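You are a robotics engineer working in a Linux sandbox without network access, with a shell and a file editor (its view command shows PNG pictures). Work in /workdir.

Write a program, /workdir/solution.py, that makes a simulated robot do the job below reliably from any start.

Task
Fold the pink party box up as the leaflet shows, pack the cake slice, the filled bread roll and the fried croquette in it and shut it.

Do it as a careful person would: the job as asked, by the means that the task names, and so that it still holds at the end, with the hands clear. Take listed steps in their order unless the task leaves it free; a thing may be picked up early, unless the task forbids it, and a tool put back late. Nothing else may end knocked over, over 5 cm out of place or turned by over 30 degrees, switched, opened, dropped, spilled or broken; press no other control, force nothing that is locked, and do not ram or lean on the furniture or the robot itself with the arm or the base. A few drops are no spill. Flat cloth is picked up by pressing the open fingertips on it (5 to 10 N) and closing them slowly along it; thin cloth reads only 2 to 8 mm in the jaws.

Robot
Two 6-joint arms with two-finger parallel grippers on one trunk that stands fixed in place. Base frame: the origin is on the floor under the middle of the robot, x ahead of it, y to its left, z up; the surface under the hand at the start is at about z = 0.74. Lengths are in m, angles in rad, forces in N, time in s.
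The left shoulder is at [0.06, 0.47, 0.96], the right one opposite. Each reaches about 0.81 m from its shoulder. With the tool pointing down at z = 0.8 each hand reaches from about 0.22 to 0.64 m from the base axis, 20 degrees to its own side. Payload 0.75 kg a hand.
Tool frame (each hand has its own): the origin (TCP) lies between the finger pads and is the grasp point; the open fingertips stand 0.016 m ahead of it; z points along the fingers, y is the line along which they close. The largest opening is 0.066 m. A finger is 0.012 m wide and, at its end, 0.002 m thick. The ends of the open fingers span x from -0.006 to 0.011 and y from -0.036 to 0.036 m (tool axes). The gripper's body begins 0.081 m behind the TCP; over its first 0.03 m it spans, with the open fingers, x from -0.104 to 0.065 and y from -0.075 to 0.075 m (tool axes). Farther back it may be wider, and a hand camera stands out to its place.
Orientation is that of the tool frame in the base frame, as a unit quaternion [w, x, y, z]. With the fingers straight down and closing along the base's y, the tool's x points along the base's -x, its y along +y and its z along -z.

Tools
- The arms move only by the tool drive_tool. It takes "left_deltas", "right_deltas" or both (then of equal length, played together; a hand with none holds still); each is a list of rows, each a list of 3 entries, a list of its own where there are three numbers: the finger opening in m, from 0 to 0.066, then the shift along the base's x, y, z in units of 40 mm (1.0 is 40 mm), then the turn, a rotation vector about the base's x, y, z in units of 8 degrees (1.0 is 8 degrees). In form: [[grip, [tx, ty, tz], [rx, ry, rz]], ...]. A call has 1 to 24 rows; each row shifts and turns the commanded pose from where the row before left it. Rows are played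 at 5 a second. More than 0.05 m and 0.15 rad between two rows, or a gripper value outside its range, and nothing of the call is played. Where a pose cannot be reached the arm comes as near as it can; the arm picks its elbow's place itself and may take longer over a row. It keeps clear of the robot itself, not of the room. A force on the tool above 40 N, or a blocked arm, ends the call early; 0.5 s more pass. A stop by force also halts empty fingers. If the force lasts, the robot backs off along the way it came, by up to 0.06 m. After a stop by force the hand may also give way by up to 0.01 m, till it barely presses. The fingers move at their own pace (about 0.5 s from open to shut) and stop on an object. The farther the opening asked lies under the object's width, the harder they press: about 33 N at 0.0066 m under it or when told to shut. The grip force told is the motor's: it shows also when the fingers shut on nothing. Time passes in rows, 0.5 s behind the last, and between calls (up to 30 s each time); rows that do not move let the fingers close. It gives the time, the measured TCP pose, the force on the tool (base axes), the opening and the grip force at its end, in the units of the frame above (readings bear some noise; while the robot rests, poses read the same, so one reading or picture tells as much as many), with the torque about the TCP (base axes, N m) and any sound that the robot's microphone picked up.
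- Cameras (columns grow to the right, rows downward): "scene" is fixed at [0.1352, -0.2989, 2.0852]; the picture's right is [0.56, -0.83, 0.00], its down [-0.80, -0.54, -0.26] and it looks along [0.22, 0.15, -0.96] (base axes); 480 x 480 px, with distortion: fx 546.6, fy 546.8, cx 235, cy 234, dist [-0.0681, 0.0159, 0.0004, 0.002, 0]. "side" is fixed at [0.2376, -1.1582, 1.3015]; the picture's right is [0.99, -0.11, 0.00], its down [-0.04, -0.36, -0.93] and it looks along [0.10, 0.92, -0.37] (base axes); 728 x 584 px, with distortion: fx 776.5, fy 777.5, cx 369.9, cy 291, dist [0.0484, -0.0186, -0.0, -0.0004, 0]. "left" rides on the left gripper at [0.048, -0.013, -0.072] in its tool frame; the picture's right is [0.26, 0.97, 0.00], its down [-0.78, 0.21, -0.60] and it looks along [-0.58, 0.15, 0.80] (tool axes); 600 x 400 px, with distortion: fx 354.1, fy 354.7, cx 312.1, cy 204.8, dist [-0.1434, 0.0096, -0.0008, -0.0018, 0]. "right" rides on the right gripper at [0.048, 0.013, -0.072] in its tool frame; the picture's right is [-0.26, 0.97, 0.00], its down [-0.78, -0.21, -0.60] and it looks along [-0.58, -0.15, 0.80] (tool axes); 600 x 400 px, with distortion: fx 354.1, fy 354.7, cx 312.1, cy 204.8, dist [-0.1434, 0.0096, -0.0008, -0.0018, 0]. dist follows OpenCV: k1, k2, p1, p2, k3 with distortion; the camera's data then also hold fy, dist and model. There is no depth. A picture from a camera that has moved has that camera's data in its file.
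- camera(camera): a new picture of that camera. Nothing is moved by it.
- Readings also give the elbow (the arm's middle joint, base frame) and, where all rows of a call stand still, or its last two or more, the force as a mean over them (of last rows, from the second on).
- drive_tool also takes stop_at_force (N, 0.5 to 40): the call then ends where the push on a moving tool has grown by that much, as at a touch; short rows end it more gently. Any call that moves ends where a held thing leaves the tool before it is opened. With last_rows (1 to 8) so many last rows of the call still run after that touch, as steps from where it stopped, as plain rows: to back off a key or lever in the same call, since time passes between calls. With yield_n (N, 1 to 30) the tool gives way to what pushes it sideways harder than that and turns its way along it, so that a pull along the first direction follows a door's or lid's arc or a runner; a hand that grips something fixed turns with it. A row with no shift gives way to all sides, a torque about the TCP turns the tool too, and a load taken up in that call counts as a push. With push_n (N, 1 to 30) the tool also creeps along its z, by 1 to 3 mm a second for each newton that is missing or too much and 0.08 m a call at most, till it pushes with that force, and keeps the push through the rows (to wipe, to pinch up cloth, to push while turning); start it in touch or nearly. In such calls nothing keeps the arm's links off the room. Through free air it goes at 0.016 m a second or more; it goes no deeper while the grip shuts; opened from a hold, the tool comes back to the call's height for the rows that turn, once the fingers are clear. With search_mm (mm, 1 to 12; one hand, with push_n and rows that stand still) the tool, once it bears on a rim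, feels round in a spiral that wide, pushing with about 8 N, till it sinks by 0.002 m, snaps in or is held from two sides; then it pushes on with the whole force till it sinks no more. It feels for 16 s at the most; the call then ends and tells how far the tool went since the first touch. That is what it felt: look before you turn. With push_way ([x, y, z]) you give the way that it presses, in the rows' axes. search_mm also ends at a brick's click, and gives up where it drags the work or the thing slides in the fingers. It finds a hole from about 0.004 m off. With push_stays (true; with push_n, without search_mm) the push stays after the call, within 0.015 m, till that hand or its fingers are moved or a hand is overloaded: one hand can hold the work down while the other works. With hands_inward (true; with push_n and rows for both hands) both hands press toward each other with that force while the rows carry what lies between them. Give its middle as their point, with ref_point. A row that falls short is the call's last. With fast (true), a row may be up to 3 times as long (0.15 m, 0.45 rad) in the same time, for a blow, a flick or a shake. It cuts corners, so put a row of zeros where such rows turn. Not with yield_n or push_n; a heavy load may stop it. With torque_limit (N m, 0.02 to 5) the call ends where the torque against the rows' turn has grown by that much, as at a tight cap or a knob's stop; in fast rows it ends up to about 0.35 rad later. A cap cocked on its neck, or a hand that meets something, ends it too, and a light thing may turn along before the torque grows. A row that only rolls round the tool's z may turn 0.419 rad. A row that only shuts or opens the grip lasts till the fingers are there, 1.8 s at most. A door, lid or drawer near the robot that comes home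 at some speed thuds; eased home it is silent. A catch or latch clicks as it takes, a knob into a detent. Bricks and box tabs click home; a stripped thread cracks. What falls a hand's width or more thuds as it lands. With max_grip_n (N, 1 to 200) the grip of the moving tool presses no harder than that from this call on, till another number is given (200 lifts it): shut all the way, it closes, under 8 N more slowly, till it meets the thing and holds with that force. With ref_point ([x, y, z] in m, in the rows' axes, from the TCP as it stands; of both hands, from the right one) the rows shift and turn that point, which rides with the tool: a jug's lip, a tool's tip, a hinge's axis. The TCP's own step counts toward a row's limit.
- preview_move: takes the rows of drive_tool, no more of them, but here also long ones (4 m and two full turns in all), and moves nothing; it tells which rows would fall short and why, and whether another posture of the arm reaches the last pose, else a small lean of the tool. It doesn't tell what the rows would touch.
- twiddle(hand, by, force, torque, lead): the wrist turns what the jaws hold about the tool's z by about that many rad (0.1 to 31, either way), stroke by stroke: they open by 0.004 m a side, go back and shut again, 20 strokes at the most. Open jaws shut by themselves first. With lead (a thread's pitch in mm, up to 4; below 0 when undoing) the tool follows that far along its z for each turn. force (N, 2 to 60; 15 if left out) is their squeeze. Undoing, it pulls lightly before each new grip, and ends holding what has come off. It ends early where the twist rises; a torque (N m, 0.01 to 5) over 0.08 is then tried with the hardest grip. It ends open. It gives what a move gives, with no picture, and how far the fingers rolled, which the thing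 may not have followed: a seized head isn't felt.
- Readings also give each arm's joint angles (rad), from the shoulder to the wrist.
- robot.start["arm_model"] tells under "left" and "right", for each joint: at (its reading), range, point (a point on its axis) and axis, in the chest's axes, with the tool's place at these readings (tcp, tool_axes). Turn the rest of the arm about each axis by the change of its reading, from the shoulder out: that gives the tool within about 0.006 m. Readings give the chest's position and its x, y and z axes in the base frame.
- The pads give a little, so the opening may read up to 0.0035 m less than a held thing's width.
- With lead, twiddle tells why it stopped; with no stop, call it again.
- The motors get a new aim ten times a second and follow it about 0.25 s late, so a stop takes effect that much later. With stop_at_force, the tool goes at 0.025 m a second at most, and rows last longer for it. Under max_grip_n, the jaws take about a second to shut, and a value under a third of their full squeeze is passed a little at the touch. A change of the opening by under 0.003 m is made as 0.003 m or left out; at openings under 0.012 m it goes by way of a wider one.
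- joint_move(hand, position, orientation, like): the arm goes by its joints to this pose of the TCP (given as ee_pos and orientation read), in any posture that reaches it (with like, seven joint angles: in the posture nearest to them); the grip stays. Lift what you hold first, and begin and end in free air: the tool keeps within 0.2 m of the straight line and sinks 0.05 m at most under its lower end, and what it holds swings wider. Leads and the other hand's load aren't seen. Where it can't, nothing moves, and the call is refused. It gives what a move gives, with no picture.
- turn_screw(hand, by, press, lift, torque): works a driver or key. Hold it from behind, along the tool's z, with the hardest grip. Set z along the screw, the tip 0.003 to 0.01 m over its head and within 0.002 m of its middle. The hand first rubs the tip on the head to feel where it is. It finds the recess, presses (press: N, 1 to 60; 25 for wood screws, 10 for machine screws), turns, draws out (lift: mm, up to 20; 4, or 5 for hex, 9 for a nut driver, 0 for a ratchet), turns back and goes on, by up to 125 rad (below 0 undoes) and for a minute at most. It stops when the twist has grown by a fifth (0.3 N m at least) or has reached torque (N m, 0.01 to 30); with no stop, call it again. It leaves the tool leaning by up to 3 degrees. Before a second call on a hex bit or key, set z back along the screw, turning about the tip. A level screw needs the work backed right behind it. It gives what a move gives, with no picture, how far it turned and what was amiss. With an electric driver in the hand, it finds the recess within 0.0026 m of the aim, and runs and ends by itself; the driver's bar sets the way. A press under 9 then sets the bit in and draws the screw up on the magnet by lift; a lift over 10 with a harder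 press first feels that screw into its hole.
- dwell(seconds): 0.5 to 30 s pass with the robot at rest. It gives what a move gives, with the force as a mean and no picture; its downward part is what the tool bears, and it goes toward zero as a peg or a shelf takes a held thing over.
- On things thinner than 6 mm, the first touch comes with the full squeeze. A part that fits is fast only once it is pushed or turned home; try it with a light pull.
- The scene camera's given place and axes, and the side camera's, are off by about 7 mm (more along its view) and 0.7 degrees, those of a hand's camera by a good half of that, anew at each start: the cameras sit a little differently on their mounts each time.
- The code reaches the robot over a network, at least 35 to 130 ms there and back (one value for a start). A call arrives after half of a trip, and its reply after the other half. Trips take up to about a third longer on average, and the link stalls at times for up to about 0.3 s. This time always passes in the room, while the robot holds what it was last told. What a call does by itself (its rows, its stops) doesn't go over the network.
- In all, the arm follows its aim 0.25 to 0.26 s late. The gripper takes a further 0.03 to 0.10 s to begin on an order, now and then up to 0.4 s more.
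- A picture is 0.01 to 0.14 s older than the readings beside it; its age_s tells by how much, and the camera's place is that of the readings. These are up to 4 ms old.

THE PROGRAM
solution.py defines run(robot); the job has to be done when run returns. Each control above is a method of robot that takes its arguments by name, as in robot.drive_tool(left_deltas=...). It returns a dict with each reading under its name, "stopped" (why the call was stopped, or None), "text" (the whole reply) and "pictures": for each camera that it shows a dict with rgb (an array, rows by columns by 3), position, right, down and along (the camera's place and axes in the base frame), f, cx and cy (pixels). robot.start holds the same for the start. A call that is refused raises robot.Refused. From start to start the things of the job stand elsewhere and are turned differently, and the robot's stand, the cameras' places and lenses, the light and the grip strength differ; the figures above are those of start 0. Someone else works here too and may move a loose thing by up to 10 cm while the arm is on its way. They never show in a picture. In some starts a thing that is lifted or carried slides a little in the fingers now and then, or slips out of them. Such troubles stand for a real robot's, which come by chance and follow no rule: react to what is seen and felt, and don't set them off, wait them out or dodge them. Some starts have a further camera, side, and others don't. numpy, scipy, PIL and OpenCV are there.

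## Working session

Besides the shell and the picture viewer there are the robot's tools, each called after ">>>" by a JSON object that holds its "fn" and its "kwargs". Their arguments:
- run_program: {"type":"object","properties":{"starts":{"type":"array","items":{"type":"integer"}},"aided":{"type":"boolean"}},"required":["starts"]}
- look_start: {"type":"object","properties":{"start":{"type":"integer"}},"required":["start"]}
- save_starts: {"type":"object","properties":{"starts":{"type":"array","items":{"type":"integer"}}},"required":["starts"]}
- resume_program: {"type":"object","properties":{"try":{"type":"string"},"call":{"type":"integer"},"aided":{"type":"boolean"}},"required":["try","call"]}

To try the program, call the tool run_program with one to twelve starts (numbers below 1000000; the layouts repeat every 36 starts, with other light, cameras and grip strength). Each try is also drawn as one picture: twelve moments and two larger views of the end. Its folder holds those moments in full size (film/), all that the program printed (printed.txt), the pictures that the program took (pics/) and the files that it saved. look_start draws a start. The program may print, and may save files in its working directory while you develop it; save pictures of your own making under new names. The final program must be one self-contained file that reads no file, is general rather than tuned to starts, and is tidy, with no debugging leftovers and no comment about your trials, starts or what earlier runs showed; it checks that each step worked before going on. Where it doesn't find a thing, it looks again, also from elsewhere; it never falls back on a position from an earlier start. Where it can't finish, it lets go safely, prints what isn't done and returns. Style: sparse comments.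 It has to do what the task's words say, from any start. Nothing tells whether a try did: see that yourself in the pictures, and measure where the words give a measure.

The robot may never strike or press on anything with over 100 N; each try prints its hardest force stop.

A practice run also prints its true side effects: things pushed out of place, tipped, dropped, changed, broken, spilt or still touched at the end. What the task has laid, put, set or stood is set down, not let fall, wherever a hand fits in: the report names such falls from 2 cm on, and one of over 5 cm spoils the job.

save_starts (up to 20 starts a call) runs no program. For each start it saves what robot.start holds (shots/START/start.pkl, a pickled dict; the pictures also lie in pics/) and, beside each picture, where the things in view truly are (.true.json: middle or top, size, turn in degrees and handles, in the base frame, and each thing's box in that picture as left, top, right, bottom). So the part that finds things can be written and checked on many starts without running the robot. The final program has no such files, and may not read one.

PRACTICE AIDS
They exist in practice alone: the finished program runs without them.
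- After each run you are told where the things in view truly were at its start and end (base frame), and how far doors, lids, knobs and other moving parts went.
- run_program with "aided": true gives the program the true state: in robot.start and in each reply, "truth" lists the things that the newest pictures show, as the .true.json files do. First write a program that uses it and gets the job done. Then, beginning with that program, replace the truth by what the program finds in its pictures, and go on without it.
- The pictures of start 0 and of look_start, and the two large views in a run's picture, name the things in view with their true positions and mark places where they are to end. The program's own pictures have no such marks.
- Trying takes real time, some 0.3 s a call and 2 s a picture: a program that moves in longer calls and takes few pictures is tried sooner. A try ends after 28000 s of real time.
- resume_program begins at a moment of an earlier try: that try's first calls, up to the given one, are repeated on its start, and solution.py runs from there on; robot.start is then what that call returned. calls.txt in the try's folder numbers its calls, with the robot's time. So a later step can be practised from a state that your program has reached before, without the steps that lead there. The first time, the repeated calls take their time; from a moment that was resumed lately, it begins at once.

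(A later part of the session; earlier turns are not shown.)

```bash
            estimate.loosen(np.r_[Estimate.OFFSET['left'], Estimate.OFFSET['right']], 0.04 * D)
            estimate.loosen(Estimate.FOLDS, np.where(np.abs(estimate.x[Estimate.FOLDS]) > 5, shift / 2, 0))
            estimate.fold(angles)
            agree, differ = np.sum([estimate.fit(picture) for picture in pictures], 0)
            fits.append((agree - 2 * differ - 8 * bool(fits), agree, differ, estimate))
        _, agree, differ, estimate = max(fits, key=lambda fit: fit[0])
        self.fits = fits  #DEV
        if agree > 3 * differ:
            self.estimate, self.outcomes = estimate, [{}]
            for arm in self.arms:
                arm.correct(estimate.x[Estimate.OFFSET[arm.name]])
        return agree, differ

    def views(self, arm, target, height):
        """The poses from which the arm's camera sees the target between the fingers."""
        options = []
        for bulk in range(0, 360, 30):
            for way, deg in [(0, 0)] + [(way, deg) for way in range(0, 360, 45) for deg in (17, 34)]:
                R = lean(heading(way), deg) @ down(heading(bulk))
                ray = R @ (-sin(22), 0, cos(22))
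                p = target + ray * (height - 88 * R[2, 2]) / ray[2] - R @ (45, 0, -88)
                if p[0] > 270 and p[1] * arm.side > -200:
                    options.append(Option(arm, [(p, R, OPEN)], bulk=heading(bulk)).rate(self.table, [np.zeros((0, 3))]))
        return [o for o in options if o.margin > 14]

    def lookout(self, arm, target):
        wanted = target + (-70, 190 * arm.side, 0)
        options = [o for o in self.views(arm, target, 220) if (o.p - target)[1] * arm.side > 130]
        if not options:
            return self.parked(arm)
        return min(options, key=lambda o: np.linalg.norm((o.p - wanted)[:2]) - 150 * o.bulk @ heading(-30 * arm.side)).poses[0]

    def find_box(self, picture, yaws):
        score, *pose = self.estimate.search(picture, yaws)
        if score > 0.4:
            self.estimate.put(Estimate.BOX, pose, (12, 12, 3))
            self.estimate.fit(picture)
        return score > 0.4

    def inspect(self, shift=5):
        """Look the box over with all cameras, and search for it if it isn't as expected."""
        for attempt in range(4):
            self.move({arm: self.lookout(arm, self.box(0, 40)) for arm in self.arms})
            pictures = [self.picture(), self.picture(self.left), self.picture(self.right)]
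            agree, differ = self.explain(pictures, shift)
            if agree > 3 * differ:
                return
            if attempt:
                self.move({arm: self.parked(arm, 400 + 60 * attempt) for arm in self.arms})
                pictures = [self.picture()]
            self.find_box(pictures[0], self.box.yaw + np.arange(-45, 46, 3))
        raise Trouble('the box is not found')

    def confirm(self, planned, *arms):
        """Check from where the hands are that the box still lies as planned, and refine its pose."""
        agree, differ = self.explain([self.picture(arm) for arm in arms], 4)
        if agree <= 3 * differ + 20:
            agree, differ = self.explain([self.picture()], 4)
        if 0 < differ >= agree / 3 or not self.box.near(planned, 14, 5):
            raise Trouble('the box has moved')

    def calibrate(self):
        """Look at the blank in postures far apart until the cameras' places on the hands are known."""
        for arm, other in (self.arms, self.arms[::-1]):
            options = self.views(arm, self.box(0, 30), 110)
            joints, taken = np.array([arm.kin.inverse(o.p, o.R) for o in options]) * [1, 1, 1, 1, 1, 0.4], []
            while options and len(taken) < 7 and self.estimate.P.diagonal()[Estimate.CAMERA[arm.name][:3]].max() > 1.2:
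                taken.append(np.linalg.norm(joints[:, None] - (joints[taken] if taken else joints.mean(0)), axis=2).min(1).argmax())
                self.move({arm: options[taken[-1]].poses[0], other: self.parked(other)})
                self.explain([self.picture(arm)], 0)

    def survey(self):
        """Find the blank, the table and the foods, and calibrate the arms and cameras on the blank."""
        self.estimate, self.table = Estimate(), None
        for y in (480, 600, 330):
            self.move({arm: self.parked(arm, y) for arm in self.arms})
            picture = self.picture()
            if self.find_box(picture, range(-180, 180, 4)):
                break
        else:
            raise Trouble('the blank is not found')
        self.table = Table(picture, self.estimate.silhouette(picture, self.estimate.x)[0])
        self.inspect(0)
        self.calibrate()
        self.move({arm: self.parked(arm) for arm in self.arms})
        agree, differ = self.explain([self.picture()], 0)
        if agree <= 8 * differ:
            raise Trouble('the blank has moved')
        self.table = Table(picture, self.estimate.silhouette(picture, self.estimate.x)[0])
        self.find_foods()

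    def find_foods(self):
        found, spots = {}, [(x, y) for y in (-250, -80, -380) for x in (350, 520)]
        for spot in [None, *spots]:
            if spot:
                options = self.views(self.right, np.r_[spot, TABLE], 200)
                self.move({self.left: self.parked(self.left), self.right: max(options, key=lambda o: -o.R[2, 2]).poses[0]})
            else:
                self.move({arm: self.parked(arm, 560) for arm in self.arms})
            for picture in [self.picture()] + ([self.picture(self.right)] if spot else []):
                found = {**{f.kind: f for f in find_foods(picture, self.table)}, **found}
            if len(found) == len(Food.SIZES):
                self.foods = found
                return
        raise Trouble('not found: ' + ', '.join(kind for kind in Food.SIZES if kind not in found))

    def approach(self, options, planned):
        """Bring the hands to just over their first poses, checking on the way that the box is still there."""
        height = max(max(o.p[2] for o in options) - TABLE + 30, self.things(planned)[:, 2].max(initial=0) - TABLE + 28, 90)
        goals = {o.arm: (o.arm.above(o.p, o.R, height), o.R, o.grip) for o in options}
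        self.move({arm: goals.get(arm) or self.parked(arm) for arm in self.arms})
        self.confirm(planned, *goals)
        self.go({o.arm: [at(planned.carried(self.box, o.p) + Z * 15)] for o in options}, step=25, free=True)

    def press(self, spots, force):
        self.go({arm: [at(p + Z * 5, step=6), at(p - Z, push=-Z * 3, step=3)] for arm, p in spots.items()})
        if any(arm.tip[2] > p[2] + 7 for arm, p in spots.items()):
            raise Trouble('something is in the way of the fingers')
        self.go({arm: [at(arm.tip, push=-Z * force)] for arm in spots})

    def footing(self, box):
        """The margin that the box leaves to the table's edge, the leaflet and the foods beside it."""
        points = panel_points(box, self.angles, PANELS)
        beside = [f.gap(points) - 8 for f in self.foods.values() if not self.box.near(Pose(*f.centre[:2], self.box.yaw), 80, 1)]
        return min(box(*MIDDLE)[0] - self.table.near - 22, self.table.room(points) + 4, *beside)

    def drag(self, goal):
        """Slide the box towards that pose under the fingertips of both hands, or of one while the other can't reach it."""
        box = self.box
        spin = wrap(goal.yaw - box.yaw)
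        if abs(spin) > 55:
            middle = next((p for p in np.linspace((400, 170, TABLE), (280, 170, TABLE), 13)
                           if self.table.room(p[None]) > 268), np.array([280, 170, TABLE]))
            goal = centred(middle, box.yaw + 45 * np.sign(spin) * (np.linalg.norm(box(*MIDDLE) - middle) < 35))
        elif min(self.table.room(panel_points(box.towards(goal, t), self.angles, PANELS)) for t in (0.25, 0.5, 0.75)) < 0:
            goal = centred(goal(*MIDDLE), box.yaw)
        things, half, options = [self.things(box), self.things(goal)], box.towards(goal, 0.5), []
        for arm in self.arms:
            for spot in [(*spot, 3) for name, spots in self.SPOTS.items() if name not in self.raised() for spot in spots]:
                margin = min(box(*spot)[0], goal(*spot)[0]) - self.table.near
                for deg, bulk in ((deg, bulk) for deg in (20, 34) for bulk in (0, 60, -60)):
                    R = lean(heading(home(arm, half(*spot))), deg) @ down(heading(bulk))
                    poses = [(b(*spot), b.R @ half.R.T @ R, 0) for b in (box, goal)]
                    cost = deg / 10 + abs(bulk) / 30 + np.linalg.norm(spot - MIDDLE) / 60
                    options.append(Option(arm, poses, cost, spot=np.array(spot), margin=margin, shared=1).rate(self.table, things))
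        margin, *hands = choose(options, options, lambda a, b: a.arm is self.left and np.linalg.norm(a.spot - b.spot) >= 135
                                and min((p[0] - q[0])[1] for p, q in zip(a.poses, b.poses)) > 90)
        if margin < 3:
            hands = [o for o in ranked(options) if np.linalg.norm(o.spot - MIDDLE) < 120 and o.margin > 0][:1]
        if not hands:
            raise Trouble('the box is out of reach')
        self.note('drag', goal, margin, hands)  #DEV
        self.approach(hands, box)
        path = [self.box.towards(goal, t) for t in np.linspace(0, 1, 5)]
        self.press({o.arm: path[0](*o.spot) for o in hands}, 7)
        self.estimate.put(Estimate.BOX, np.r_[goal.c[:2], goal.yaw], (12, 12, 3 if len(hands) == 2 else 10))
        self.go({o.arm: [at(np.r_[b(*o.spot)[:2], o.arm.tip[2]], b.R @ box.R.T @ o.R, push=5 * unit(b(*o.spot) - a(*o.spot) + 1e-6) - Z * 7, step=10)
                         for a, b in zip(path, path[1:])] + [at(push=-Z * 7), at(), at(goal(*o.spot) + Z * 20, step=10)] for o in hands})
        self.inspect(0)

    def plan(self, box, step):
        """step(box) gives the worker's and the holder's options, the worked panels, and angles that these pass through."""
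        workers, holders, worked, states = step(box)
        things, now = self.things(box, worked), panel_points(box, self.angles, worked)
        swept = np.vstack([things] + [panel_points(box, {**self.angles, **angles}, worked) for angles in states])
        margin, worker, holder = choose([o.rate(self.table, [things], now) for o in workers],
                                        [o.rate(self.table, [swept], now) for o in holders], lambda a, b: a.line == b.line)
        return min(margin, self.footing(box)), worker, holder

    def arrange(self, step, usual):
        """Drag the box to where a step can be done, at or near its usual pose; gives the hands' options there."""
        goal, wanted = None, 8
        for _ in range(12):
            margin, *hands = self.plan(self.box, step) if self.box.near(usual, 90, 17) else [-np.inf]
            if margin >= wanted:
                self.note('plan', self.box, margin, hands)  #DEV
                return hands
            if goal:
                self.drag(goal)
                continue
            best = -np.inf
            for dx, dy, spin in sorted(np.mgrid[-60:61:20, -40:41:40, -10:11:10].reshape(3, -1).T, key=lambda d: np.linalg.norm(d * (1, 1, 3))):
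                pose = Pose(usual.c[0] + dx, usual.c[1] + dy, usual.yaw + spin)
                margin = self.plan(pose, step)[0] if self.footing(pose) > best + 1 else -np.inf
                if margin > best + 1:
                    best, goal = margin, pose
                if best >= 12:
                    break
            self.note('goal', goal, best, [])  #DEV
            if best < 0:
                break
            wanted = min(wanted, best - 4)
        raise Trouble('no place is found for the next step')

    def engage(self, step, usual, force=20):
        """Hold the box down with one hand and bring the other to its place; gives that one's option."""
        worker, holder = self.arrange(step, usual)
        planned = self.box
        self.approach([worker, holder], planned)
        self.press({holder.arm: planned.carried(self.box, holder.p)}, force)
        self.confirm(planned, worker.arm)
        return worker

    def grasps(self, food, askew):
        """Ways to take a food: the fingertips' place, the hand's orientation, the width between the pads and a cost."""
        ways = {'cake slice': [(90, 42, 0), (0, 54, 6)], 'croquette': [(90, 24, 0), (60, 28, 8), (120, 28, 8), (0, 58, 14)],
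                'bread roll': [(a, 51, 0) for a in range(0, 180, 20)]}[food.kind]
        for angle, width, cost in ways:
            for flip in (0, 180) if askew or not cost else ():
                closing = rot(Z, angle + flip) @ food.axis
                for tilt in (0, 12, -12, 24, -24, 33, -33, 40, -40):
                    R = rot(closing, tilt) @ frame(-Z, closing)
                    p = food.centre + Z * food.height / 2 + R[:, 2] * (food.height / 2 - food.height / 4 - 3 * sin(abs(tilt))) / cos(tilt)
                    yield p, R, width, cost + abs(tilt) / 8 + max(-(R @ (-sin(22), 0, cos(22)))[2] * -20 + 15, 0)

    def carry(self, kind, options, height, before_placing):
        """Take a food to another place with the right hand. options(food) gives the rated ways."""
        arm, planned = self.right, None
        for _ in range(3):
            best = ranked(options(self.foods[kind]))[:1]
            if not best or best[0].margin < -3:
                raise Trouble(f'no way is found to move the {kind}')
            o = best[0]
            if planned and np.linalg.norm(o.p - planned.p) < 25 and np.linalg.norm(rotvec(o.R @ planned.R.T)) < 0.5:
                break
            planned = o
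            self.move({arm: (o.p - o.R[:, 2] * 75 + o.R[:, 0] * 12, o.R, OPEN), self.left: self.lookout(self.left, self.box(0, 60))})
            seen = [f for f in find_foods(self.picture(arm), self.table, o.p[:2], (70, 70), 1) if f.kind == kind]
            if not seen:
                raise Trouble(f'the {kind} has moved')
            self.foods[kind] = min(seen, key=lambda f: np.linalg.norm(f.centre - o.p))
        else:
            raise Trouble(f'the {kind} keeps moving')
        self.note('carry', o.place, o.margin, [o])  #DEV
        (p, R, grip), (p1, R1, grip1) = o.poses
        self.go({arm: [at(p - R[:, 2] * 35, R, grip)]}, step=20, free=True)
        self.go({arm: [at(p, step=8)]})
        try:
            self.go({arm: [at(grip=0)]}, hold=7, max_grip_n=4)
            if abs(arm.width - o.width) > 7:
                raise Trouble(f'the {kind} is not held well')
            self.go({arm: [at(p + Z * height, step=12), at(p1 + Z * height, R1)]}, step=20, free=True)
            p1 = before_placing(p1)
            self.go({arm: [at(p1 + Z * height), at(p1 + Z * min(height, 15), step=12), at(p1, step=5)]})
            if arm.width < o.width - 9:
                raise Trouble(f'the {kind} has slipped')
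        except Trouble:
            if arm.width > 15:
                self.go({arm: [at(np.r_[arm.tip[:2], p[2] + height]), at(p + Z * height, R), at(p + Z * 2, step=10)]}, step=20)
            self.go({arm: [at(grip=OPEN)]}, hold=2, max_grip_n=200)
            raise
        self.go({arm: [at(grip=grip1)]}, hold=3, max_grip_n=200)
        self.go({arm: [at(p1 - R1[:, 2] * 30, step=10), at(p1 - R1[:, 2] * 75 + Z * 10), at(p1 - R1[:, 2] * 75 + R1[:, 0] * 12 + Z * 10, grip=OPEN)]})
        seen = [f for f in find_foods(self.picture(arm), self.table, p1[:2], (70, 70), 1) if f.kind == kind]
        if not seen:
            raise Trouble(f'the {kind} is not where it was put')
        self.foods[kind] = seen[0]

    def transfers(self, food, places, floor, askew):
        """Rated options that take the food to one of these places, each a Food with a cost."""
        things, options = [self.things(self.box, [food.kind])], []
        for p, R, width, cost in self.grasps(food, askew):
            for place, extra in places:
                spin = frame(Z, place.axis) @ frame(Z, R[:, 0] * [1, 1, 0] if food.kind == 'bread roll' else food.axis).T
                poses = [(p, R, min(width + 20, OPEN)), (place.centre + spin @ (p - food.centre) + Z * floor, spin @ R, min(width + 7, OPEN))]
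                options.append(Option(self.right, poses, cost + extra, width=width, place=place).rate(self.table, things))
        return options
E
cat > dev/job.py <<'E'
def arc(hinge, out, deg, r, t=0):
    """The point r from the crease and t outside the middle of a panel folded by deg."""
    return hinge + (out * cos(deg) + Z * sin(deg)) * r + (out * sin(deg) - Z * cos(deg)) * t


def on_roll(box, angles, r):
    return on_panel(box, 'inner', dict(zip(('front', 'top', 'inner'), angles)), 0, -131.5 - r)


def on_lid(box, angles, r, x=0, inside=0):
    return on_panel(box, 'lid', dict(zip(('back', 'lid'), angles)), x, 124.6 + r, inside)


def ear_way(box, s, e, R, peak=140, r=45, grip=40):
    """Waypoints that roll the outer fingertip round an ear's crease, low down so that the side stays upright."""
    u, v = box.x * s, box.y * e
    hinge = box(s * 84, e * 63.2, 17)
    corners = [R @ (k, np.sign(R[:, 1] @ u) * t, 0) for k in (-6, 6) for t in (0, 2)]
    way, p, angles = [], None, np.linspace(peak, -45, 13)
    for a, b in zip(angles, np.r_[angles[1:], -55]):
        n = u * cos((a + b) / 2) + v * sin((a + b) / 2)
        corner = min(corners, key=lambda c: c @ n) * [1, 1, 0]
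        if p is None:
            p = hinge + (v * cos(a) - u * sin(a)) * r + n * 1.5 - corner
        way.append(at(p + pad(R, u, grip), R, grip, push=-n * (a + 30) / 40))
        p = hinge + rot(Z, (b - a) * s * e) @ (p + corner - hinge) - corner
    return [at(way[-1][0] + u * 12 - v * 8, R, grip)] + way[::-1]


def roll_way(box, R):
    """Waypoints for the inner finger to curl the front over the ears, while the outer one comes to back the wall."""
    out, way = -box.y, []
    for front, curl in ((35, 16), (48, 28), (60, 40), (69, 50), (75, 62), (79, 76), (82, 90), (85, 104), (87, 118), (89, 132),
                        (90, 146), (90, 160), (90, 172)):
        angles, total = (front, curl / 2, curl / 2), front + curl
        if total < 112:
            p = on_roll(box, angles, 56.5) - Z * 17 + out * 9
        else:
            p = on_roll(box, angles, 43) + out * 2 * (total < 180) + Z * 6 * abs(R[2, 0])
        grip = min(OPEN, (box(0, -68) - p) @ out + np.interp(total, (185, 215), (24, 0))) if total > 170 else OPEN
        way.append(at(p - pad(R, out, grip), R, grip, push=arc(0, out, min(total, 190), 0, -np.interp(total, (60, 180, 230), (1, 4, 3)))))
    return [at(way[0][0] + out * 20, R, OPEN)] + way


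def wing_way(box):
    """Waypoints that lift the lid by its near wing and so crease the back wall."""
    return [at(on_lid(box, angles, 68, -72, 26), lean(-box.y, sum(angles) * 0.38) @ down(box.y), 0)
            for angles in ((0, 0), (10, 4), (25, 8), (45, 12), (66, 12))]


def lid_way(box, path, depth=-1.5, force=1.5):
    """Waypoints for the inner finger to push the lid over, while the other one backs the rear wall."""
    R, way = lean(box.y, 38) @ down(box.x), []
    for angles in path:
        if angles[0] < 65:
            p, push = on_lid(box, angles, 124) - Z * 30 - box.y * 4, -box.y * force
        else:
            inward = arc(0, box.y, sum(angles), 0, -1)
            p, push = on_lid(box, angles, 50 / sin(max(angles[1], 58))) + inward * depth, inward * force
        way.append(at(p + pad(R, -box.y), R, OPEN, push))
    return way


class Job(Bench):
    FAR_SIDE, NEAR_SIDE, WALLS, LID = Pose(360, 135, 12), Pose(410, 90, 10), Pose(390, 60, 3), Pose(400, -118, 0)
    SLOTS = {'cake slice': (35, -6), 'bread roll': (-36, -3), 'croquette': (-3, 38)}
    ASIDE = -255

    def holds(self, spots):
        """Ways to press on one of these spots with shut fingers."""
        return [Option(a, [(p, lean(heading(home(a, p) + way), deg) @ down(heading(home(a, p) + bulk)), 0)], cost + deg / 10,
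                       line=line, margin=p[0] - self.table.near)
                for a in self.arms for line, p, cost in spots
                for way, deg in [(0, 10)] + [(way, deg) for way in (-60, -30, 0, 30, 60) for deg in (22, 34)]
                for bulk in (50, 95, 140, 180, 220, 265, 310)]

    def pushers(self, hinges, out, length, last):
        """Ways to push a panel's edge with the pad of the outer finger, up to last(hinge)."""
        along, options = np.cross(Z, out), []
        for arm, (line, hinge), tilt, tip_in, bulk in product(self.arms, hinges, (-30, -20, -10, 10, 20, 30), (12, 17), (-1, 1)):
            R = rot(Z, 12 * np.sign(tilt)) @ lean(along, tilt) @ lean(out, tip_in) @ down(along * bulk)
            poses = [(p + pad(R, out, grip), R, grip) for p, grip in ((arc(hinge, out, 0, length + 10), OPEN), last(hinge))]
            inset = (hinge + out * length)[0] - self.table.near
            options.append(Option(arm, poses, abs(line) / 20 + abs(tilt) / 10 + (17 - tip_in) / 3,
                                  line=line, reach=555, margin=max(inset - 14, -inset - 4)))
        return options

    def lift_edge(self, arm, hinge, out, length, top, force=11):
        """Lift a panel off the table by the friction on its edge, so that it stays ajar. Gives the felt crease."""
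        edge = arc(hinge, out, 0, length, 1.5)
        self.go({arm: [at(edge + out * 10 + Z * 3, step=5), at(edge + out * 10, push=-Z * 2.5, step=3),
                       at(edge, push=-Z * 2.5 - out * 3, step=4), at(push=-Z * 2.5 - out * force)]})
        miss = arm.tip - edge
        felt = hinge + out * np.clip(miss @ out + 2, -8, 8) + Z * np.clip(miss[2], -4, 4)
        self.go({arm: [at(push=-Z * k - out * force) for k in (1.2, 0)] +
                      [at(arc(hinge, out, a, length, 1.5), push=-out * force) for a in (2, 6, *np.linspace(14, top, 4))]})
        self.go({arm: [at(arc(felt, out, top * 0.6, length + 6, 1.5)), at(arc(felt, out, 0, length + 8, -4), step=8)]})
        return felt

    def fold_over(self, worker, name, hinge, out, length, top, hold):
        """Lift a panel, get beneath it, and hold it folded to top so that it springs back to where it should stand."""
        arm, R = worker.arm, worker.R
        hinge = hinge + pad(R, out) + Z * 6 * abs(R[2, 0])
        if self.angles[name] < 12:
            hinge = self.lift_edge(arm, hinge, out, length, 42)

        def over(a, push):
            grip = np.interp(a, (80, 150), (OPEN, 16))
            return at(arc(hinge, out, a, length - 14, 1.5) + pad(R, out, grip - OPEN), grip=grip, push=arc(0, out, a, 0, -push))

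        way = [at(arc(hinge, out, 0, length + 6, 1.5) + Z * 2, step=4), at(arc(hinge, out, 0, length - 1, 1.5) + Z * 2, push=-out * 3, step=4)]
        way += [at(arc(hinge, out, a, length, 1.5) + R[:, 2] * 12, push=-out * 5) for a in range(18, 72, 9)]
        self.go({arm: way + [over(a, np.interp(a, (140, 170), (4, 11))) for a in np.linspace(80, top, 9)]}, hold=hold)
        self.go({arm: [over(a, 0) for a in np.linspace(top - 10, 80, 4)] +
                      [at(arc(hinge, out, 72, length - 5, 3)), at(arc(hinge, out, 76, length + 20, 3))]})

    def fold_side(self, s):
        side, ears, lines = ('side', s), [('ear', s, 1), ('ear', s, -1)], (-45, 0, 45)

        def step(box):
            out = box.x * s
            return (self.pushers([(y, box(s * 81.5, y, 1.5)) for y in lines], out, 58.2, lambda c: (arc(c, out, 165, 44), 16)),
                    self.holds([(y, box(-s * 50, y + d, 3), abs(d) / 5) for y in lines for d in (-20, 0, 20) if abs(y + d) < 50]),
                    [side, *ears], [{side: 135}])

        worker = self.engage(step, self.FAR_SIDE if s > 0 else self.NEAR_SIDE)
        self.outcomes = [{side: a, **dict.fromkeys(ears, e)} for a, e in ((92, -35), (92, -15), (60, -15), (20, 0), (0, 0))]
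        self.fold_over(worker, side, self.box(s * 81.5, worker.line, 1.5), self.box.x * s, 58.2, 167, 30)

    def fold_ear(self, s, e):
        ear = 'ear', s, e

        def step(box):
            options = []
            for arm, tilt, bulk in product(self.arms, (24, 30), (-1, 1)):
                way = ear_way(box, s, e, lean(box.y * e, tilt) @ down(box.y * bulk))
                options.append(Option(arm, [way[i][:3] for i in (0, 4, 9, -1)], abs(tilt - 28) / 10))
            return (options, self.holds([(0, box(-s * x, -e * y, 3), y / 10) for x in (0, 25, 50) for y in (-20, 0, 20, 40)]),
                    [('side', s), ear], [{ear: a} for a in (45, 90, 135)])

        worker = self.engage(step, self.WALLS)
        self.outcomes = [{ear: a} for a in (85, 40, 0, -35)]
        arm, way, u = worker.arm, ear_way(self.box, s, e, worker.R), self.box.x * s
        self.go({arm: way}, hold=12)
        self.go({arm: [at(*point[:3]) for point in way[-2:-7:-1]] + [at(way[-6][0] + Z * 70)]})
        if e < 0:
            p = self.box(s * 83, -25, 42) + pad(worker.R, u, 40)
            self.go({arm: [at(p + u * 28 + Z * 35), at(p + u * 28), at(p, push=-u * 2, step=8)]}, hold=2)
            self.go({arm: [at(p + u * 12, step=8), at(p + u * 12 + Z * 45)]})

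    def raise_front(self):
        def step(box):
            return (self.pushers([(0, box(0, -128, 1.5))], -box.y, 60, lambda _: (on_roll(box, (70, 25, 25), 45), OPEN)),
                    self.holds([(0, box(x, y, 3), abs(x) / 10 + y / 10) for x in (-30, 0, 30) for y in (0, 20, 40)]),
                    ['front', 'top', 'inner'], [dict(front=70, top=25, inner=25)])

        worker = self.engage(step, self.WALLS)
        self.outcomes = [dict(front=a, top=b, inner=b) for a, b in ((41, 10), (15, 8), (0, 8), (0, 0))]
        arm, R, box, out = worker.arm, worker.R, self.box, -self.box.y
        hinge = self.lift_edge(arm, box(0, -128, 1.5) + pad(R, out) + Z * 6 * abs(R[2, 0]), out, 60, 52)
        shift = hinge - box(0, -128, 1.5)
        way = [at(arc(hinge, out, 0, 66, 1.5) + Z * 2, step=4), at(arc(hinge, out, 0, 58, 1.5) + Z * 2, push=-out * 2, step=4)]
        way += [at(on_roll(box, a, 56.5) + shift + R[:, 2] * 12, push=-out * 2) for a in ((3, 10, 10), (8, 15, 15), (15, 19, 19), (25, 22, 22), (37, 24, 24))]
        way += [at(on_roll(box, a, 44) + shift, push=-out * 2) for a in ((50, 25, 25), (62, 26, 26), (72, 27, 27), (82, 28, 28))]
        self.go({arm: way}, hold=2)
        self.go({arm: [at(on_roll(box, a, 44) + shift) for a in ((62, 22, 22), (45, 16, 16))] + [at(on_roll(box, (30, 10, 10), 70) + shift + Z * 20)]})

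    def roll_front(self):
        """Curl the front over the ears, then squeeze and rock the double wall until its tabs click into their slots."""
        def step(box):
            options = []
            for arm, tilt, bulk in product(self.arms, (-20, -10, 0, 10, 20), (-1, 1)):
                way = roll_way(box, lean(box.x, tilt) @ down(box.x * bulk))
                options.append(Option(arm, [way[i][:3] for i in (0, 8, -1)], abs(tilt) / 10, reach=570))
            return (options, self.holds([(0, box(x, y, 3), abs(x) / 10 + y / 10) for x in (-30, 0, 30) for y in (20, 35, 50)]),
                    ['front', 'top', 'inner', ('ear', 1, -1), ('ear', -1, -1)], [dict(front=90, top=45, inner=45)])

        worker = self.engage(step, self.WALLS)
        self.outcomes = [dict(front=a, top=b, inner=b) for a, b in ((90, 90), (85, 60), (60, 45), (45, 15))]
        self.outcomes[0].update({('side', s): 90 for s in (-1, 1)} | {('ear', s, -1): 90 for s in (-1, 1)})
        arm, R, box, clicks = worker.arm, worker.R, self.box, self.clicks
        self.go({arm: roll_way(box, R)})
        for _ in range(3):
            self.go({arm: [at(grip=32), at(box(0, -59, 14), lean(box.y, -7) @ R, step=6)]})
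            self.go({arm: [at(grip=0)]}, hold=4)
            for tilt in (0, 7):
                self.go({arm: [at(R=lean(box.y, tilt) @ R)]}, hold=1)
            self.locked = arm.width < 12 and self.clicks > clicks
            self.go({arm: [at(R=R, grip=30)]}, hold=2)
            if self.locked:
                self.go({arm: [at(box(0, -63, 85)), at(box(0, -60, 80), grip=0)]}, hold=2, free=True)
                self.go({arm: [at(box(0, -60, 61), push=-Z * 20, step=5)]}, hold=2)
                self.go({arm: [at(), at(box(0, -63, 85))]})
                break

    def fold_wing(self, s):
        wing = 'wing', s

        def step(box):
            out = box.x * s
            return (self.pushers([(0, box(s * 77.2, 201, 1.5))], out, 49.8, lambda c: (arc(c, out, 165, 36), 16)),
                    self.holds([(0, box(-s * x, 201 + d, 3), abs(d) / 5 + (55 - x) / 10) for x in (25, 40, 55) for d in (-20, 0, 20)]),
                    [wing], [{wing: 135}])

        worker = self.engage(step, self.LID)
        self.outcomes = [{wing: a} for a in (98, 60, 20, 0)]
        self.fold_over(worker, wing, self.box(s * 77.2, 201, 1.5), self.box.x * s, 49.8, 163, 25)

    def fold_flap(self):
        """Only part way: the flap's spring against the front wall is what keeps the lid shut."""
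        def step(box):
            lines = (-30, 0, 30)
            return (self.pushers([(x, box(x, 247.1, 1.5)) for x in lines], box.y, 49.6, lambda c: (arc(c, box.y, 120, 36), 38)),
                    self.holds([(x, box(x + d, y, 3), abs(d) / 5) for x in lines for d in (-15, 0, 15) for y in (135, 150)]),
                    ['flap'], [{'flap': 120}])

        worker = self.engage(step, self.LID)
        self.outcomes = [{'flap': a} for a in (70, 45, 20, 0)]
        self.fold_over(worker, 'flap', self.box(worker.line, 247.1, 1.5), self.box.y, 49.6, 118, 25)

    def set_aside(self, kind):
        food, table = self.foods[kind], self.table
        others = [f for f in self.foods.values() if f is not food]
        taken = np.vstack([panel_points(self.box, self.angles, PANELS)] + [f.points for f in others])
        spots = [np.array([x, y, TABLE]) for x in range(260, 561, 20) for y in range(self.ASIDE - 25, -460, -20)
                 if x > table.near + 50 and y > table.right + 50]
        spots = [p for p in spots if table.room(p[None]) > 70 and np.linalg.norm((taken - p)[:, :2], axis=1).min() > 62]
        if not spots:
            raise Trouble(f'no room is found for the {kind}')
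        spot = min(spots, key=lambda p: np.linalg.norm(p - food.centre) + 2 * max(p[0] - 500, 0))
        places = [(Food(kind, spot, heading(a)), abs(sin(a)) * 4) for a in range(0, 360, 45)]
        clear = all(f.gap(np.linspace(food.centre, spot, 30)) > 48 for f in others)
        self.carry(kind, lambda food: self.transfers(food, places, 1, True), 14 if clear else 42, lambda p: p)

    def packed(self, kind):
        x, y, _ = ((self.foods[kind].points - self.box.c) @ self.box.R).T
        return np.abs(x).max() < 71 and -48 < y.min() and y.max() < 60

    def pack(self, kind):
        box, others = self.box, [f for f in self.foods.values() if f.kind != kind]
        places = [(Food(kind, box(*self.SLOTS[kind]), box.x * way), 0) for way in (1, -1)]

        def aim(p):
            self.confirm(box, self.left)
            return box.carried(self.box, p)

        self.carry(kind, lambda food: self.transfers(food, places, 5, False), 76, aim)

    def lid_step(self, box):
        R = lean(-box.y, 36) @ down(box.x)
        low = min((R @ (x, y, 0) for x in (-6, 6) for y in (-2, 2)), key=lambda corner: corner[2])
        way = wing_way(box)[::4] + lid_way(box, ((25, 0), (62, 10), (90, 90)))
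        way[0] = (*way[0][:2], 36)
        return ([Option(self.left, [point[:3] for point in way], shared=1)], [Option(self.right, [(box(0, -63, 61) - low * [0, 1, 1], R, 0)])],
                list(PANELS), [])

    def shut_lid(self):
        worker, holder = self.arrange(self.lid_step, self.LID)
        arm, other, planned = worker.arm, holder.arm, self.box
        flat = self.angles['back'] < 15
        self.approach([worker, holder] if flat else [holder], planned)
        self.press({other: planned.carried(self.box, holder.p)}, 16)
        self.confirm(planned, other)
        self.outcomes = [dict(back=a, lid=b, flap=c) for a, b, c in ((89, 90, 87), (88, 75, 75), (80, 55, 65), (60, 30, 65), (26, 5, 70), (0, 0, 70))]
        box, out = self.box, self.box.y
        if flat:
            way = wing_way(box)
            self.go({arm: [at(way[0][0], step=8)]})
            self.go({arm: [at(grip=0)]}, hold=5, max_grip_n=6)
            self.go({arm: way}, step=15, hold=20)
            self.go({arm: [way[-2], at(grip=30)]}, hold=3, max_grip_n=200)
            self.go({arm: [at(arm.tip - way[-2][1][:, 2] * 70)]})
        p, R, grip, *_ = lid_way(box, [(25, 0)])[0]
        self.travel({arm: (p + out * 25, R, grip)}, 210)
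        self.go({arm: lid_way(box, ((25, 5), (45, 5), (62, 10), (70, 10), (85, 14), (90, 25), (90, 40), (90, 53)))})
        self.go({other: [at(other.tip), at(other.tip + Z * 5 - out * 2, step=3), at(box(0, -105, 80))]})
        self.go({arm: lid_way(box, [(90, 61)]), other: [at(box(0, -105, 125)), at(box(0, -73, 135))]})
        self.go({other: [at(box(0, y, z), push=out * 2, step=8) for y, z in ((-63, 105), (-51, 92))]})
        for y, z, lid in ((-52, 82, 66), (-54, 71, 76)):
            self.go({other: [at(box(0, y, z), push=out * 2, step=8)], arm: lid_way(box, [(90, lid)], 2, 4)})
        self.go({other: [at(box(0, -100, 92))]})
        self.go({arm: lid_way(box, ((90, 83), (90, 90)), 2, 4)})
        self.go({other: [at(box(0, -40, 92)), at(box(0, -40, 62), push=-Z * 4, step=6)]}, hold=10)
        self.go({arm: [at(arm.tip + Z * 60 + out * 10, step=10)], other: [at(other.tip), at(other.tip + Z * 60, step=10)]})

    def let_go(self):
        self.go({arm: [at(arm.tip, arm.R, max(arm.grip, 30))] for arm in self.arms}, hold=2, max_grip_n=200)

    def steps(self):
        """What is to be done: its name, how, and whether it is done."""
        def folded(name, least):
            return lambda: self.angles[name] > least

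        steps = [('find the things', self.survey, lambda: bool(self.foods))]
        steps += [('clear the table', lambda: self.set_aside(min(self.in_the_way(), key=lambda f: f.centre[1]).kind), lambda: not self.in_the_way())]
        steps += [('fold up a side', partial(self.fold_side, s), folded(('side', s), 75)) for s in (1, -1)]
        steps += [('fold in an ear', partial(self.fold_ear, s, e), folded(('ear', s, e), 60)) for e in (1, -1) for s in (1, -1)]
        steps += [('raise the front', self.raise_front, folded('front', 25)),
                  ('lock the front wall', self.roll_front, lambda: self.locked and self.angles['front'] > 80)]
        steps += [('fold a wing of the lid', partial(self.fold_wing, s), folded(('wing', s), 80)) for s in (1, -1)]
        steps += [('fold the flap of the lid', self.fold_flap, folded('flap', 55))]
        steps += [('pack the ' + kind, partial(self.pack, kind), partial(self.packed, kind)) for kind in self.SLOTS]
        return steps + [('shut the lid', self.shut_lid, lambda: self.angles['back'] + self.angles['lid'] > 172)]

    def in_the_way(self):
        return [f for f in self.foods.values() if f.centre[1] > self.ASIDE]

    def see_through(self, action, done):
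        troubles = 0
        for _ in range(7):
            if done() or troubles > 3:
                break
            try:
                action()
                if self.outcomes != [{}]:
                    self.inspect()
            except Trouble as trouble:
                print('trying again:', trouble)
                troubles += 1
                self.recover()
        return done()

    def recover(self):
        try:
            self.let_go()
            if self.foods:
                self.inspect()
                self.find_foods()
        except Trouble as trouble:
            print('while looking again:', trouble)

    locked = False


def run(robot):
    job = Job(robot, robot.start)
    steps = job.steps()
    while steps and job.see_through(*steps[0][1:]):
        steps.pop(0)
    if steps:
        print('not done:', ', '.join(name for name, _, _ in steps))
E
cat > dev/dbg.py <<'E'
import pickle, base64, sys, zlib, time, traceback
np.set_printoptions(precision=1,suppress=True,linewidth=200)
NAMES={'front':'front wall','top':'wall top','inner':'inner wall','back':'back wall','lid':'lid','flap':'lid flap'}
for s_,n_ in((-1,'left'),(1,'right')):
    NAMES.update({('side',s_):n_+' side',('wing',s_):n_+' lid wing',('ear',s_,1):n_+' back ear',('ear',s_,-1):n_+' front ear'})
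SHORT={k:''.join(w[0] for w in v.split()) if v!='lid' else 'lid' for k,v in NAMES.items()}
class Spy:
    def __init__(s,robot): s.robot=robot; s.n=0; s.T={}; s.cur={}; s.Refused=robot.Refused; s.last=None; s.side=False
    def note(s,r):
        s.n+=1; s.cur={t['name'].replace('pink party box ','').replace('pink party ',''):t for t in r.get('truth',[])}; s.T.update(s.cur); s.last=r; return r
    def camera(s,**k): return s.note(s.robot.camera(**k))
    def drive_tool(s,**k):
        try: r=s.note(s.robot.drive_tool(**k))
        except s.Refused: s.n+=1; raise
        extra=[l for l in r['text'].split('\n') if l and not l.startswith(('time','left_','right_','chest','left joints','right joints'))]
        if extra: print(f'#{s.n} !!',*extra)
        return r
class Dev(Job):
    shown={}; saved=[]
    def truth(s):
        T=s.robot.cur; o=''
        for k,n in NAMES.items():
            if n in T and abs(s.shown.get(n,0)-T[n]['now'])>=2: s.shown[n]=T[n]['now']; o+=f" {SHORT[k]}={T[n]['now']:.0f}"
        if 'box' in T:
            b=T['box']; t=f" box={b['centre'][0]*1000:.0f},{b['centre'][1]*1000:.0f},{b['yaw']:.0f}"+(f" t{b['tilt']}" if b['tilt'] else '')
            if t!=s.shown.get('box'): o+=t; s.shown['box']=t
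        return o
    def go(s,ways,**k):
        f=sys._getframe(1); name=f.f_code.co_name
        goal={a:next((w[0] for w in way[::-1] if w[0] is not None),a.aim()[0]) for a,way in ways.items()}
        super().go(ways,**k)
        if name!='travel':
            print(f"  #{s.robot.n} {name}",*[f"{a.name[0]}:e={np.round(a.tip-goal[a]).astype(int)} F={np.round(s.robot.last[a.name+'_wrist_force']).astype(int)} g={a.width:.0f}" for a in ways],'|'+s.truth())
            if name in FILM and s.robot.side: s.robot.camera(camera='side')
    def picture(s,arm=None):
        p=super().picture(arm); p.n=s.robot.n; return p
    def explain(s,pictures,shift):
        before=copy.deepcopy((s.estimate,s.outcomes)); r=super().explain(pictures,shift); T=s.robot.T; b=s.box
        s.saved.append(dict(before=before,shift=shift,pics=[(p.n,p.name,getattr(p,'q',None)) for p in pictures],T=copy.deepcopy(T),white=s.white,by=sys._getframe(1).f_code.co_name))
        o=f"#{s.robot.n} {sys._getframe(1).f_code.co_name} "+' '.join(f'{a}/{d}' for _,a,d,_ in s.fits)+f" at {b.c[0]:.0f},{b.c[1]:.0f},{b.yaw:.0f}"
        if 'box' in T: o+=f" err {np.r_[b.c[:2]-np.array(T['box']['centre'][:2])*1000,wrap(b.yaw-T['box']['yaw'])]}"
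        for k,v in s.angles.items():
            t=T.get(NAMES[k],{}).get('now')
            if any(k in x for x in before[1]) or t is not None and abs(t-v)>8: o+=f" {SHORT[k]}~{v:.0f}"+(f"({t:.0f})" if t is not None else '')
        print(o,'|'+s.truth()); return r
    def calibrate(s):
        super().calibrate(); E=s.estimate
        print('cal',*[f'{n} mount {E.x[E.CAMERA[n]][:3]}+-{np.sqrt(E.P.diagonal()[E.CAMERA[n]][:3])} dq {E.x[E.OFFSET[n]]/D}' for n in E.OFFSET])
    def food(s,f):
        t=[v for n,v in s.robot.T.items() if f.kind in n]
        return f"{f.kind[:4]} {f.centre[:2].round()}"+(f" err {f.centre[:2]-np.array(t[0]['centre'][:2])*1000} {(np.arctan2(f.axis[1],f.axis[0])/D-t[0]['yaw']+90)%180-90:.0f} t{t[0]['tilt']}" if t else '')
    def find_foods(s):
        super().find_foods(); print('table',s.table.near,s.table.right,'foods',*map(s.food,s.foods.values()))
    def carry(s,kind,*a):
        super().carry(kind,*a); print('carried',s.food(s.foods[kind]),'in box axes',((s.foods[kind].centre-s.box.c)@s.box.R)[:2])
    def note(s,what,pose,margin,hands):
        if what=='carry': print('grasp',s.food(s.foods[pose.kind]))
        print(what,np.round(np.r_[pose.c[:2],pose.yaw]) if isinstance(pose,Pose) else pose and pose.centre[:2].round(),f'm={margin:.0f}',
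              *[f"{o.arm.name[0]}:{o.margin:.0f}({o.why}) c={o.cost:.0f} z={o.R[:2,2].round(1)} b={-o.R[:2,0].round(1)} {getattr(o,'spot',o.line)}" for o in hands if o])
def run(robot):
    spy=Spy(robot); first=0
    if STATE:
        d,first,spy.n,spy.T,spy.side=pickle.loads(zlib.decompress(base64.b64decode(STATE))); job=Dev.__new__(Dev); thaw(job,d); job.robot=spy
    else:
        job=Dev(spy,robot.start); spy.side='side' in robot.start['pictures']
    steps=job.steps(); states={}
    try:
        for i in range(first,min(len(steps),LAST)):
            states[i]=(freeze(job),i,spy.n,copy.deepcopy(spy.T),spy.side); print(f'=== step {i} {steps[i][0]} from call {spy.n} cpu {time.process_time():.0f}')
            if not job.see_through(*steps[i][1:]): print('NOT DONE',steps[i][0]); break
        else:
            states[i+1]=(freeze(job),i+1,spy.n,copy.deepcopy(spy.T),spy.side); print('DONE at call',spy.n)
    except Exception: traceback.print_exc(file=sys.stdout); print('CRASH')
    pickle.dump(states,open('state.pkl','wb'))
    for r in job.saved: r['before']=(r['before'][0].x,r['before'][0].P,r['before'][1])
    pickle.dump((job.saved,{k:robot.start[k] for k in robot.start if k not in('pictures',)}),open('looks.pkl','wb'))
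def freeze(j):
    def d(o): return {k:v for k,v in o.__dict__.items() if k not in('kin','debug')}
    return copy.deepcopy(dict(job={k:v for k,v in j.__dict__.items() if k in('clicks','white','outcomes','locked')},arms=[(d(a),d(a.kin)) for a in j.arms],est=d(j.estimate),table=j.table and d(j.table),foods={k:d(f) for k,f in j.foods.items()}))
def thaw(j,s):
    def mk(c,d): o=c.__new__(c); o.__dict__.update(d); return o
    j.__dict__.update(s['job']); j.arms=j.left,j.right=[mk(Arm,dict(a,kin=mk(Kinematics,k))) for a,k in s['arms']]
    j.estimate=mk(Estimate,s['est']); j.table=s['table'] and mk(Table,s['table']); j.foods={k:mk(Food,f) for k,f in s['foods'].items()}
E
sed -i 's/^import copy$/import copy\nfrom functools import partial\nfrom itertools import product/' dev/core.py
cat > build.py <<'E'
import sys,glob,pickle,base64,zlib,re
# build.py final | build.py [from=RUN_startN:STEP] [last=N] [film=a,b] [extra=file]
A=dict(a.split('=') for a in sys.argv[1:] if '=' in a)
parts=[open(f'dev/{n}.py').read() for n in ('core','model','see','plan','base','job')]
src='\n\n'.join(parts)
if 'final' in sys.argv:
    src=''.join(l for l in src.splitlines(True) if '#DEV' not in l)
else:
    st=None
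    if 'from' in A:
        r,k=A['from'].split(':'); s=pickle.load(open(f'runs/{r}/state.pkl','rb'))[int(k)]; st=base64.b64encode(zlib.compress(pickle.dumps(s))).decode(); print('resume',r,'call',s[2])
    src+=f"\nSTATE={st!r}\nLAST={A.get('last',99)}\nFILM={A.get('film','').split(',')}\n"+open('dev/dbg.py').read()+(open(f"dev/{A['extra']}.py").read() if 'extra' in A else '')
compile(src,'solution.py','exec'); open(A.get('out','solution.py'),'w').write(src)
E
cat > sim.py <<'E'
# offline planning check: perfect arms, true box pose, no physics
import sys,pickle,json,glob,os,time
os.system('python3 build.py out=/tmp/s%d.py'%os.getpid()); exec(open('/tmp/s%d.py'%os.getpid()).read())
class Fake(Dev):
    def __init__(s,k):
        st=pickle.load(open(f'shots/{k}/start.pkl','rb')); Job.__init__(s,Spy(type('R',(),{'Refused':KeyError})),st); s.T={}; s.rows=0; s.drags=0; s.seen=set()
        for f in glob.glob(f'shots/{k}/pics/*.true.json'):
            for t in json.load(open(f))['things']: s.T[t['name']]=t
        E=s.estimate; sc=E.place(Picture(st['pictures']['scene'])); sc.balance(sc.table_colour()); b=s.T['pink party box']; tb=np.r_[np.array(b['centre'][:2])*1000,b['yaw']]
        E.put(E.BOX,E.search(sc,tb[2]+np.arange(-4,5,2))[1:],(12,12,3)); E.fit(sc); mask=E.silhouette(sc,E.x)[0]; sc.p[:2]+=tb[:2]-E.x[:2]; s.table=Table(sc,mask); E.put(E.BOX,tb,1)
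        for kind in Food.SIZES:
            t=[v for n,v in s.T.items() if kind in n][0]; s.foods[kind]=Food(kind,np.array(t['centre'])*1000,heading(t['yaw']))
        for a in s.arms:
            def row(p,R,g,f,a=a,old=a.row):
                r=old(p,R,g,f); a.trace.append((p,R,g,a.aim_q.copy())); return r
            a.row=row
    def drive(s,**k):
        for a in s.arms: a.q=a.aim_q.copy(); a.tip,a.R=a.aim(); a.width=a.grip or s.holding
        s.clicks+=1; s.rows+=len(k.get('left_deltas') or k['right_deltas'])+3
    holding=0
    def go(s,ways,**k):
        for a in s.arms: a.trace=[]
        Job.go(s,ways,**k); name=sys._getframe(1).f_code.co_name; o={}
        if name=='travel': name='travel<'+sys._getframe(3).f_code.co_name
        n=max(len(a.trace) for a in s.arms); things=s.things(s.box)
        for i in range(n):
            H=[Hand(*(a.trace[i][:3] if a.trace else (*a.aim(),a.grip))) for a in s.arms]
            m={'hands':min(H[0].gap(H[1].points),H[1].gap(H[0].points))-10}
            for a,h in zip(s.arms,H):
                if a.trace:
                    q=a.trace[i][3]; c=a.name[0]
                    m.update({c+'leaf':s.table.room(h.points),c+'plat':np.maximum(h.points[:,0]-184,h.points[:,2]-833).min()-10,c+'reach':600-a.kin.reach(h.p,h.R),c+'lim':np.min([q-a.kin.range[:,0],a.kin.range[:,1]-q])/D-2.5,c+'wrist':q[4]/D-4,c+'tab':h.body[:,2].min()-TABLE-3})
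                    if name.startswith('travel') and i>4: m[c+'things']=h.gap(things)
            for kk,v in m.items():
                if v<o.get(kk,0): o[kk]=round(v,1)
        if o: print('   !',name,*[f'{a}={b}' for a,b in o.items()])
    def picture(s,arm=None): return None
    def explain(s,p,shift): s.estimate.fold(s.outcomes[0]); s.outcomes=[{}]; return 100,0
    def carry(s,kind,options,h,bp):
        global find_foods
        seq=[s.foods[kind]]; o=ranked(options(seq[0]))[:1]
        if o: seq.append(o[0].place); s.holding=o[0].width
        find_foods=lambda *a:[seq.pop(0)]
        try: Job.carry(s,kind,options,h,bp)
        finally: s.holding=0
    def find_foods(s): pass
    def note(s,what,pose,margin,hands):
        s.drags+=what=='drag'
        if VERBOSE or margin<(0 if what=='carry' else 8): Dev.note(s,what,pose,margin,hands) if what!='carry' else print('carry',pose.kind,round(margin),hands[0].why,round(hands[0].cost))
VERBOSE='-v' in sys.argv
for k in [int(a) for a in sys.argv[1:] if a.isdigit()]:
    j=Fake(k); t0=time.time(); print(f'--- {k} near {j.table.near:.0f} right {j.table.right:.0f}'); j.inspect()
    for name,act,done in j.steps():
        if VERBOSE: print('==',name,round(time.time()-t0))
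        if not j.see_through(act,done): print('NOT DONE',name); break
    print(f'--- {k}: drags {j.drags} robot {j.rows/5:.0f}s cpu {time.time()-t0:.0f}s',flush=True)
E
export OMP_NUM_THREADS=1; python3 sim.py 0 -v
```

```text
--- 0 near 234 right -556
== find the things 0
== clear the table 0
carry cake slice 20 wrist 0
carry bread roll 28 limit 0
== fold up a side 7
goal [360. 135.  12.] m=18
drag [360. 135.  12.] m=9 l:9(limit) c=4 z=[ 0.2 -0.2] b=[ 1. -0.] [105   0   3] r:21(wrist) c=5 z=[0.2 0.3] b=[ 1.  -0.1] [   0 -100    3]
plan [360. 135.  12.] m=18 l:33(wrist) c=2 z=[-0.1 -0.4] b=[ 0.4 -0.9] 0 r:19(limit) c=3 z=[-0.1  0.6] b=[-0.3  0.8] 0
== fold up a side 10
goal [470.  90.   0.] m=13
drag [470.  90.   0.] m=10 l:10(wrist) c=3 z=[ 0.3 -0.2] b=[1.  0.1] [  0 -30   3] r:21(wrist) c=6 z=[0.2 0.3] b=[1.  0.1] [   0 -165    3]
plan [470.  90.   0.] m=13 r:13(wrist) c=7 z=[0.1 0.5] b=[-0.2  0.8] -45 l:16(things) c=7 z=[ 0.2 -0.5] b=[1. 0.] -45
== fold in an ear 119
plan [470.  90.   0.] m=18 l:18(limit) c=0 z=[ 0.  -0.5] b=[-0.   0.9] 0 r:19(limit) c=7 z=[0.1 0.6] b=[-1. -0.] 0
== fold in an ear 122
plan [470.  90.   0.] m=13 l:13(things) c=0 z=[ 0.  -0.5] b=[-0.  -0.9] 0 r:15(wrist) c=7 z=[0.3 0.4] b=[-0.7  0.7] 0
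== fold in an ear 124
goal [390.  60.   3.] m=13
drag [390.  60.   3.] m=12 l:18(things) c=5 z=[ 0.2 -0.3] b=[ 0.4 -0.8] [  0 -30   3] r:12(wrist) c=6 z=[0.2 0.2] b=[ 1.  -0.1] [   0 -165    3]
plan [390.  60.   3.] m=13 r:14(limit) c=0 z=[-0.   0.5] b=[-0.   0.9] 0 l:13(things) c=2 z=[ 0.1 -0.4] b=[0.2 0.9] 0
== fold in an ear 134
plan [390.  60.   3.] m=9 r:9(platform) c=0 z=[-0.   0.5] b=[ 0.  -0.9] 0 l:14(things) c=2 z=[-0.1 -0.4] b=[0.1 0.9] 0
== raise the front 137
goal [390.  60.  -7.] m=11
drag [390.  60.  -7.] m=10 l:17(things) c=5 z=[ 0.2 -0.3] b=[ 0.5 -0.8] [  0 -30   3] r:10(wrist) c=6 z=[0.2 0.3] b=[1.  0.1] [   0 -165    3]
plan [390.  60.  -7.] m=11 r:16(wrist) c=3 z=[0.5 0.1] b=[ 0.8 -0.3] 0 l:16(things) c=5 z=[-0.1 -0.4] b=[0.1 0.9] 0
   ! raise_front hands=-8.3
== lock the front wall 279
goal [350.  60.  13.] m=2
plan [390.  60.  -7.] m=1 r:10(worked) c=1 z=[ 0.2 -0. ] b=[-1.   0.1] 0 l:1(things) c=8 z=[-0.2 -0.5] b=[ 0.7 -0.6] 0
== fold a wing of the lid 433
goal [ 400. -118.    0.] m=13
drag [ 400. -118.    0.] m=5 l:5(wrist) c=4 z=[ 0.2 -0.3] b=[ 1. -0.] [  0 165   3] r:8(things) c=3 z=[0.2 0.3] b=[ 1.  -0.1] [ 0 15  3]
plan [ 400. -118.    0.] m=13 l:13(reach) c=5 z=[-0.1 -0.5] b=[-0.2  0.8] 0 r:21(platform) c=2 z=[0.2 0.3] b=[-1.  -0.2] 0
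== fold a wing of the lid 436
plan [ 400. -118.    0.] m=11 r:11(wrist) c=5 z=[0.1 0.5] b=[-0.2  0.8] 0 l:21(things) c=10 z=[-0.1 -0.5] b=[ 0.7 -0.6] 0
   ! fold_over hands=-0.6
   ! fold_over hands=-0.6
== fold the flap of the lid 438
plan [ 400. -118.    0.] m=10 l:40(limit) c=1 z=[-0.2 -0.3] b=[ 1.  -0.2] 0 r:10(things) c=3 z=[-0.2  0.5] b=[ 0.2 -0.8] 0
== pack the cake slice 444
carry cake slice 9 things 0
== pack the bread roll 445
carry bread roll 8 things 0
== pack the croquette 447
carry croquette 3 things 0
== shut the lid 448
goal None m=-inf
trying again: no place is found for the next step
goal None m=-inf
trying again: no place is found for the next step
goal None m=-inf
trying again: no place is found for the next step
goal None m=-inf
trying again: no place is found for the next step
NOT DONE shut the lid
--- 0: drags 5 robot 589s cpu 451s
```

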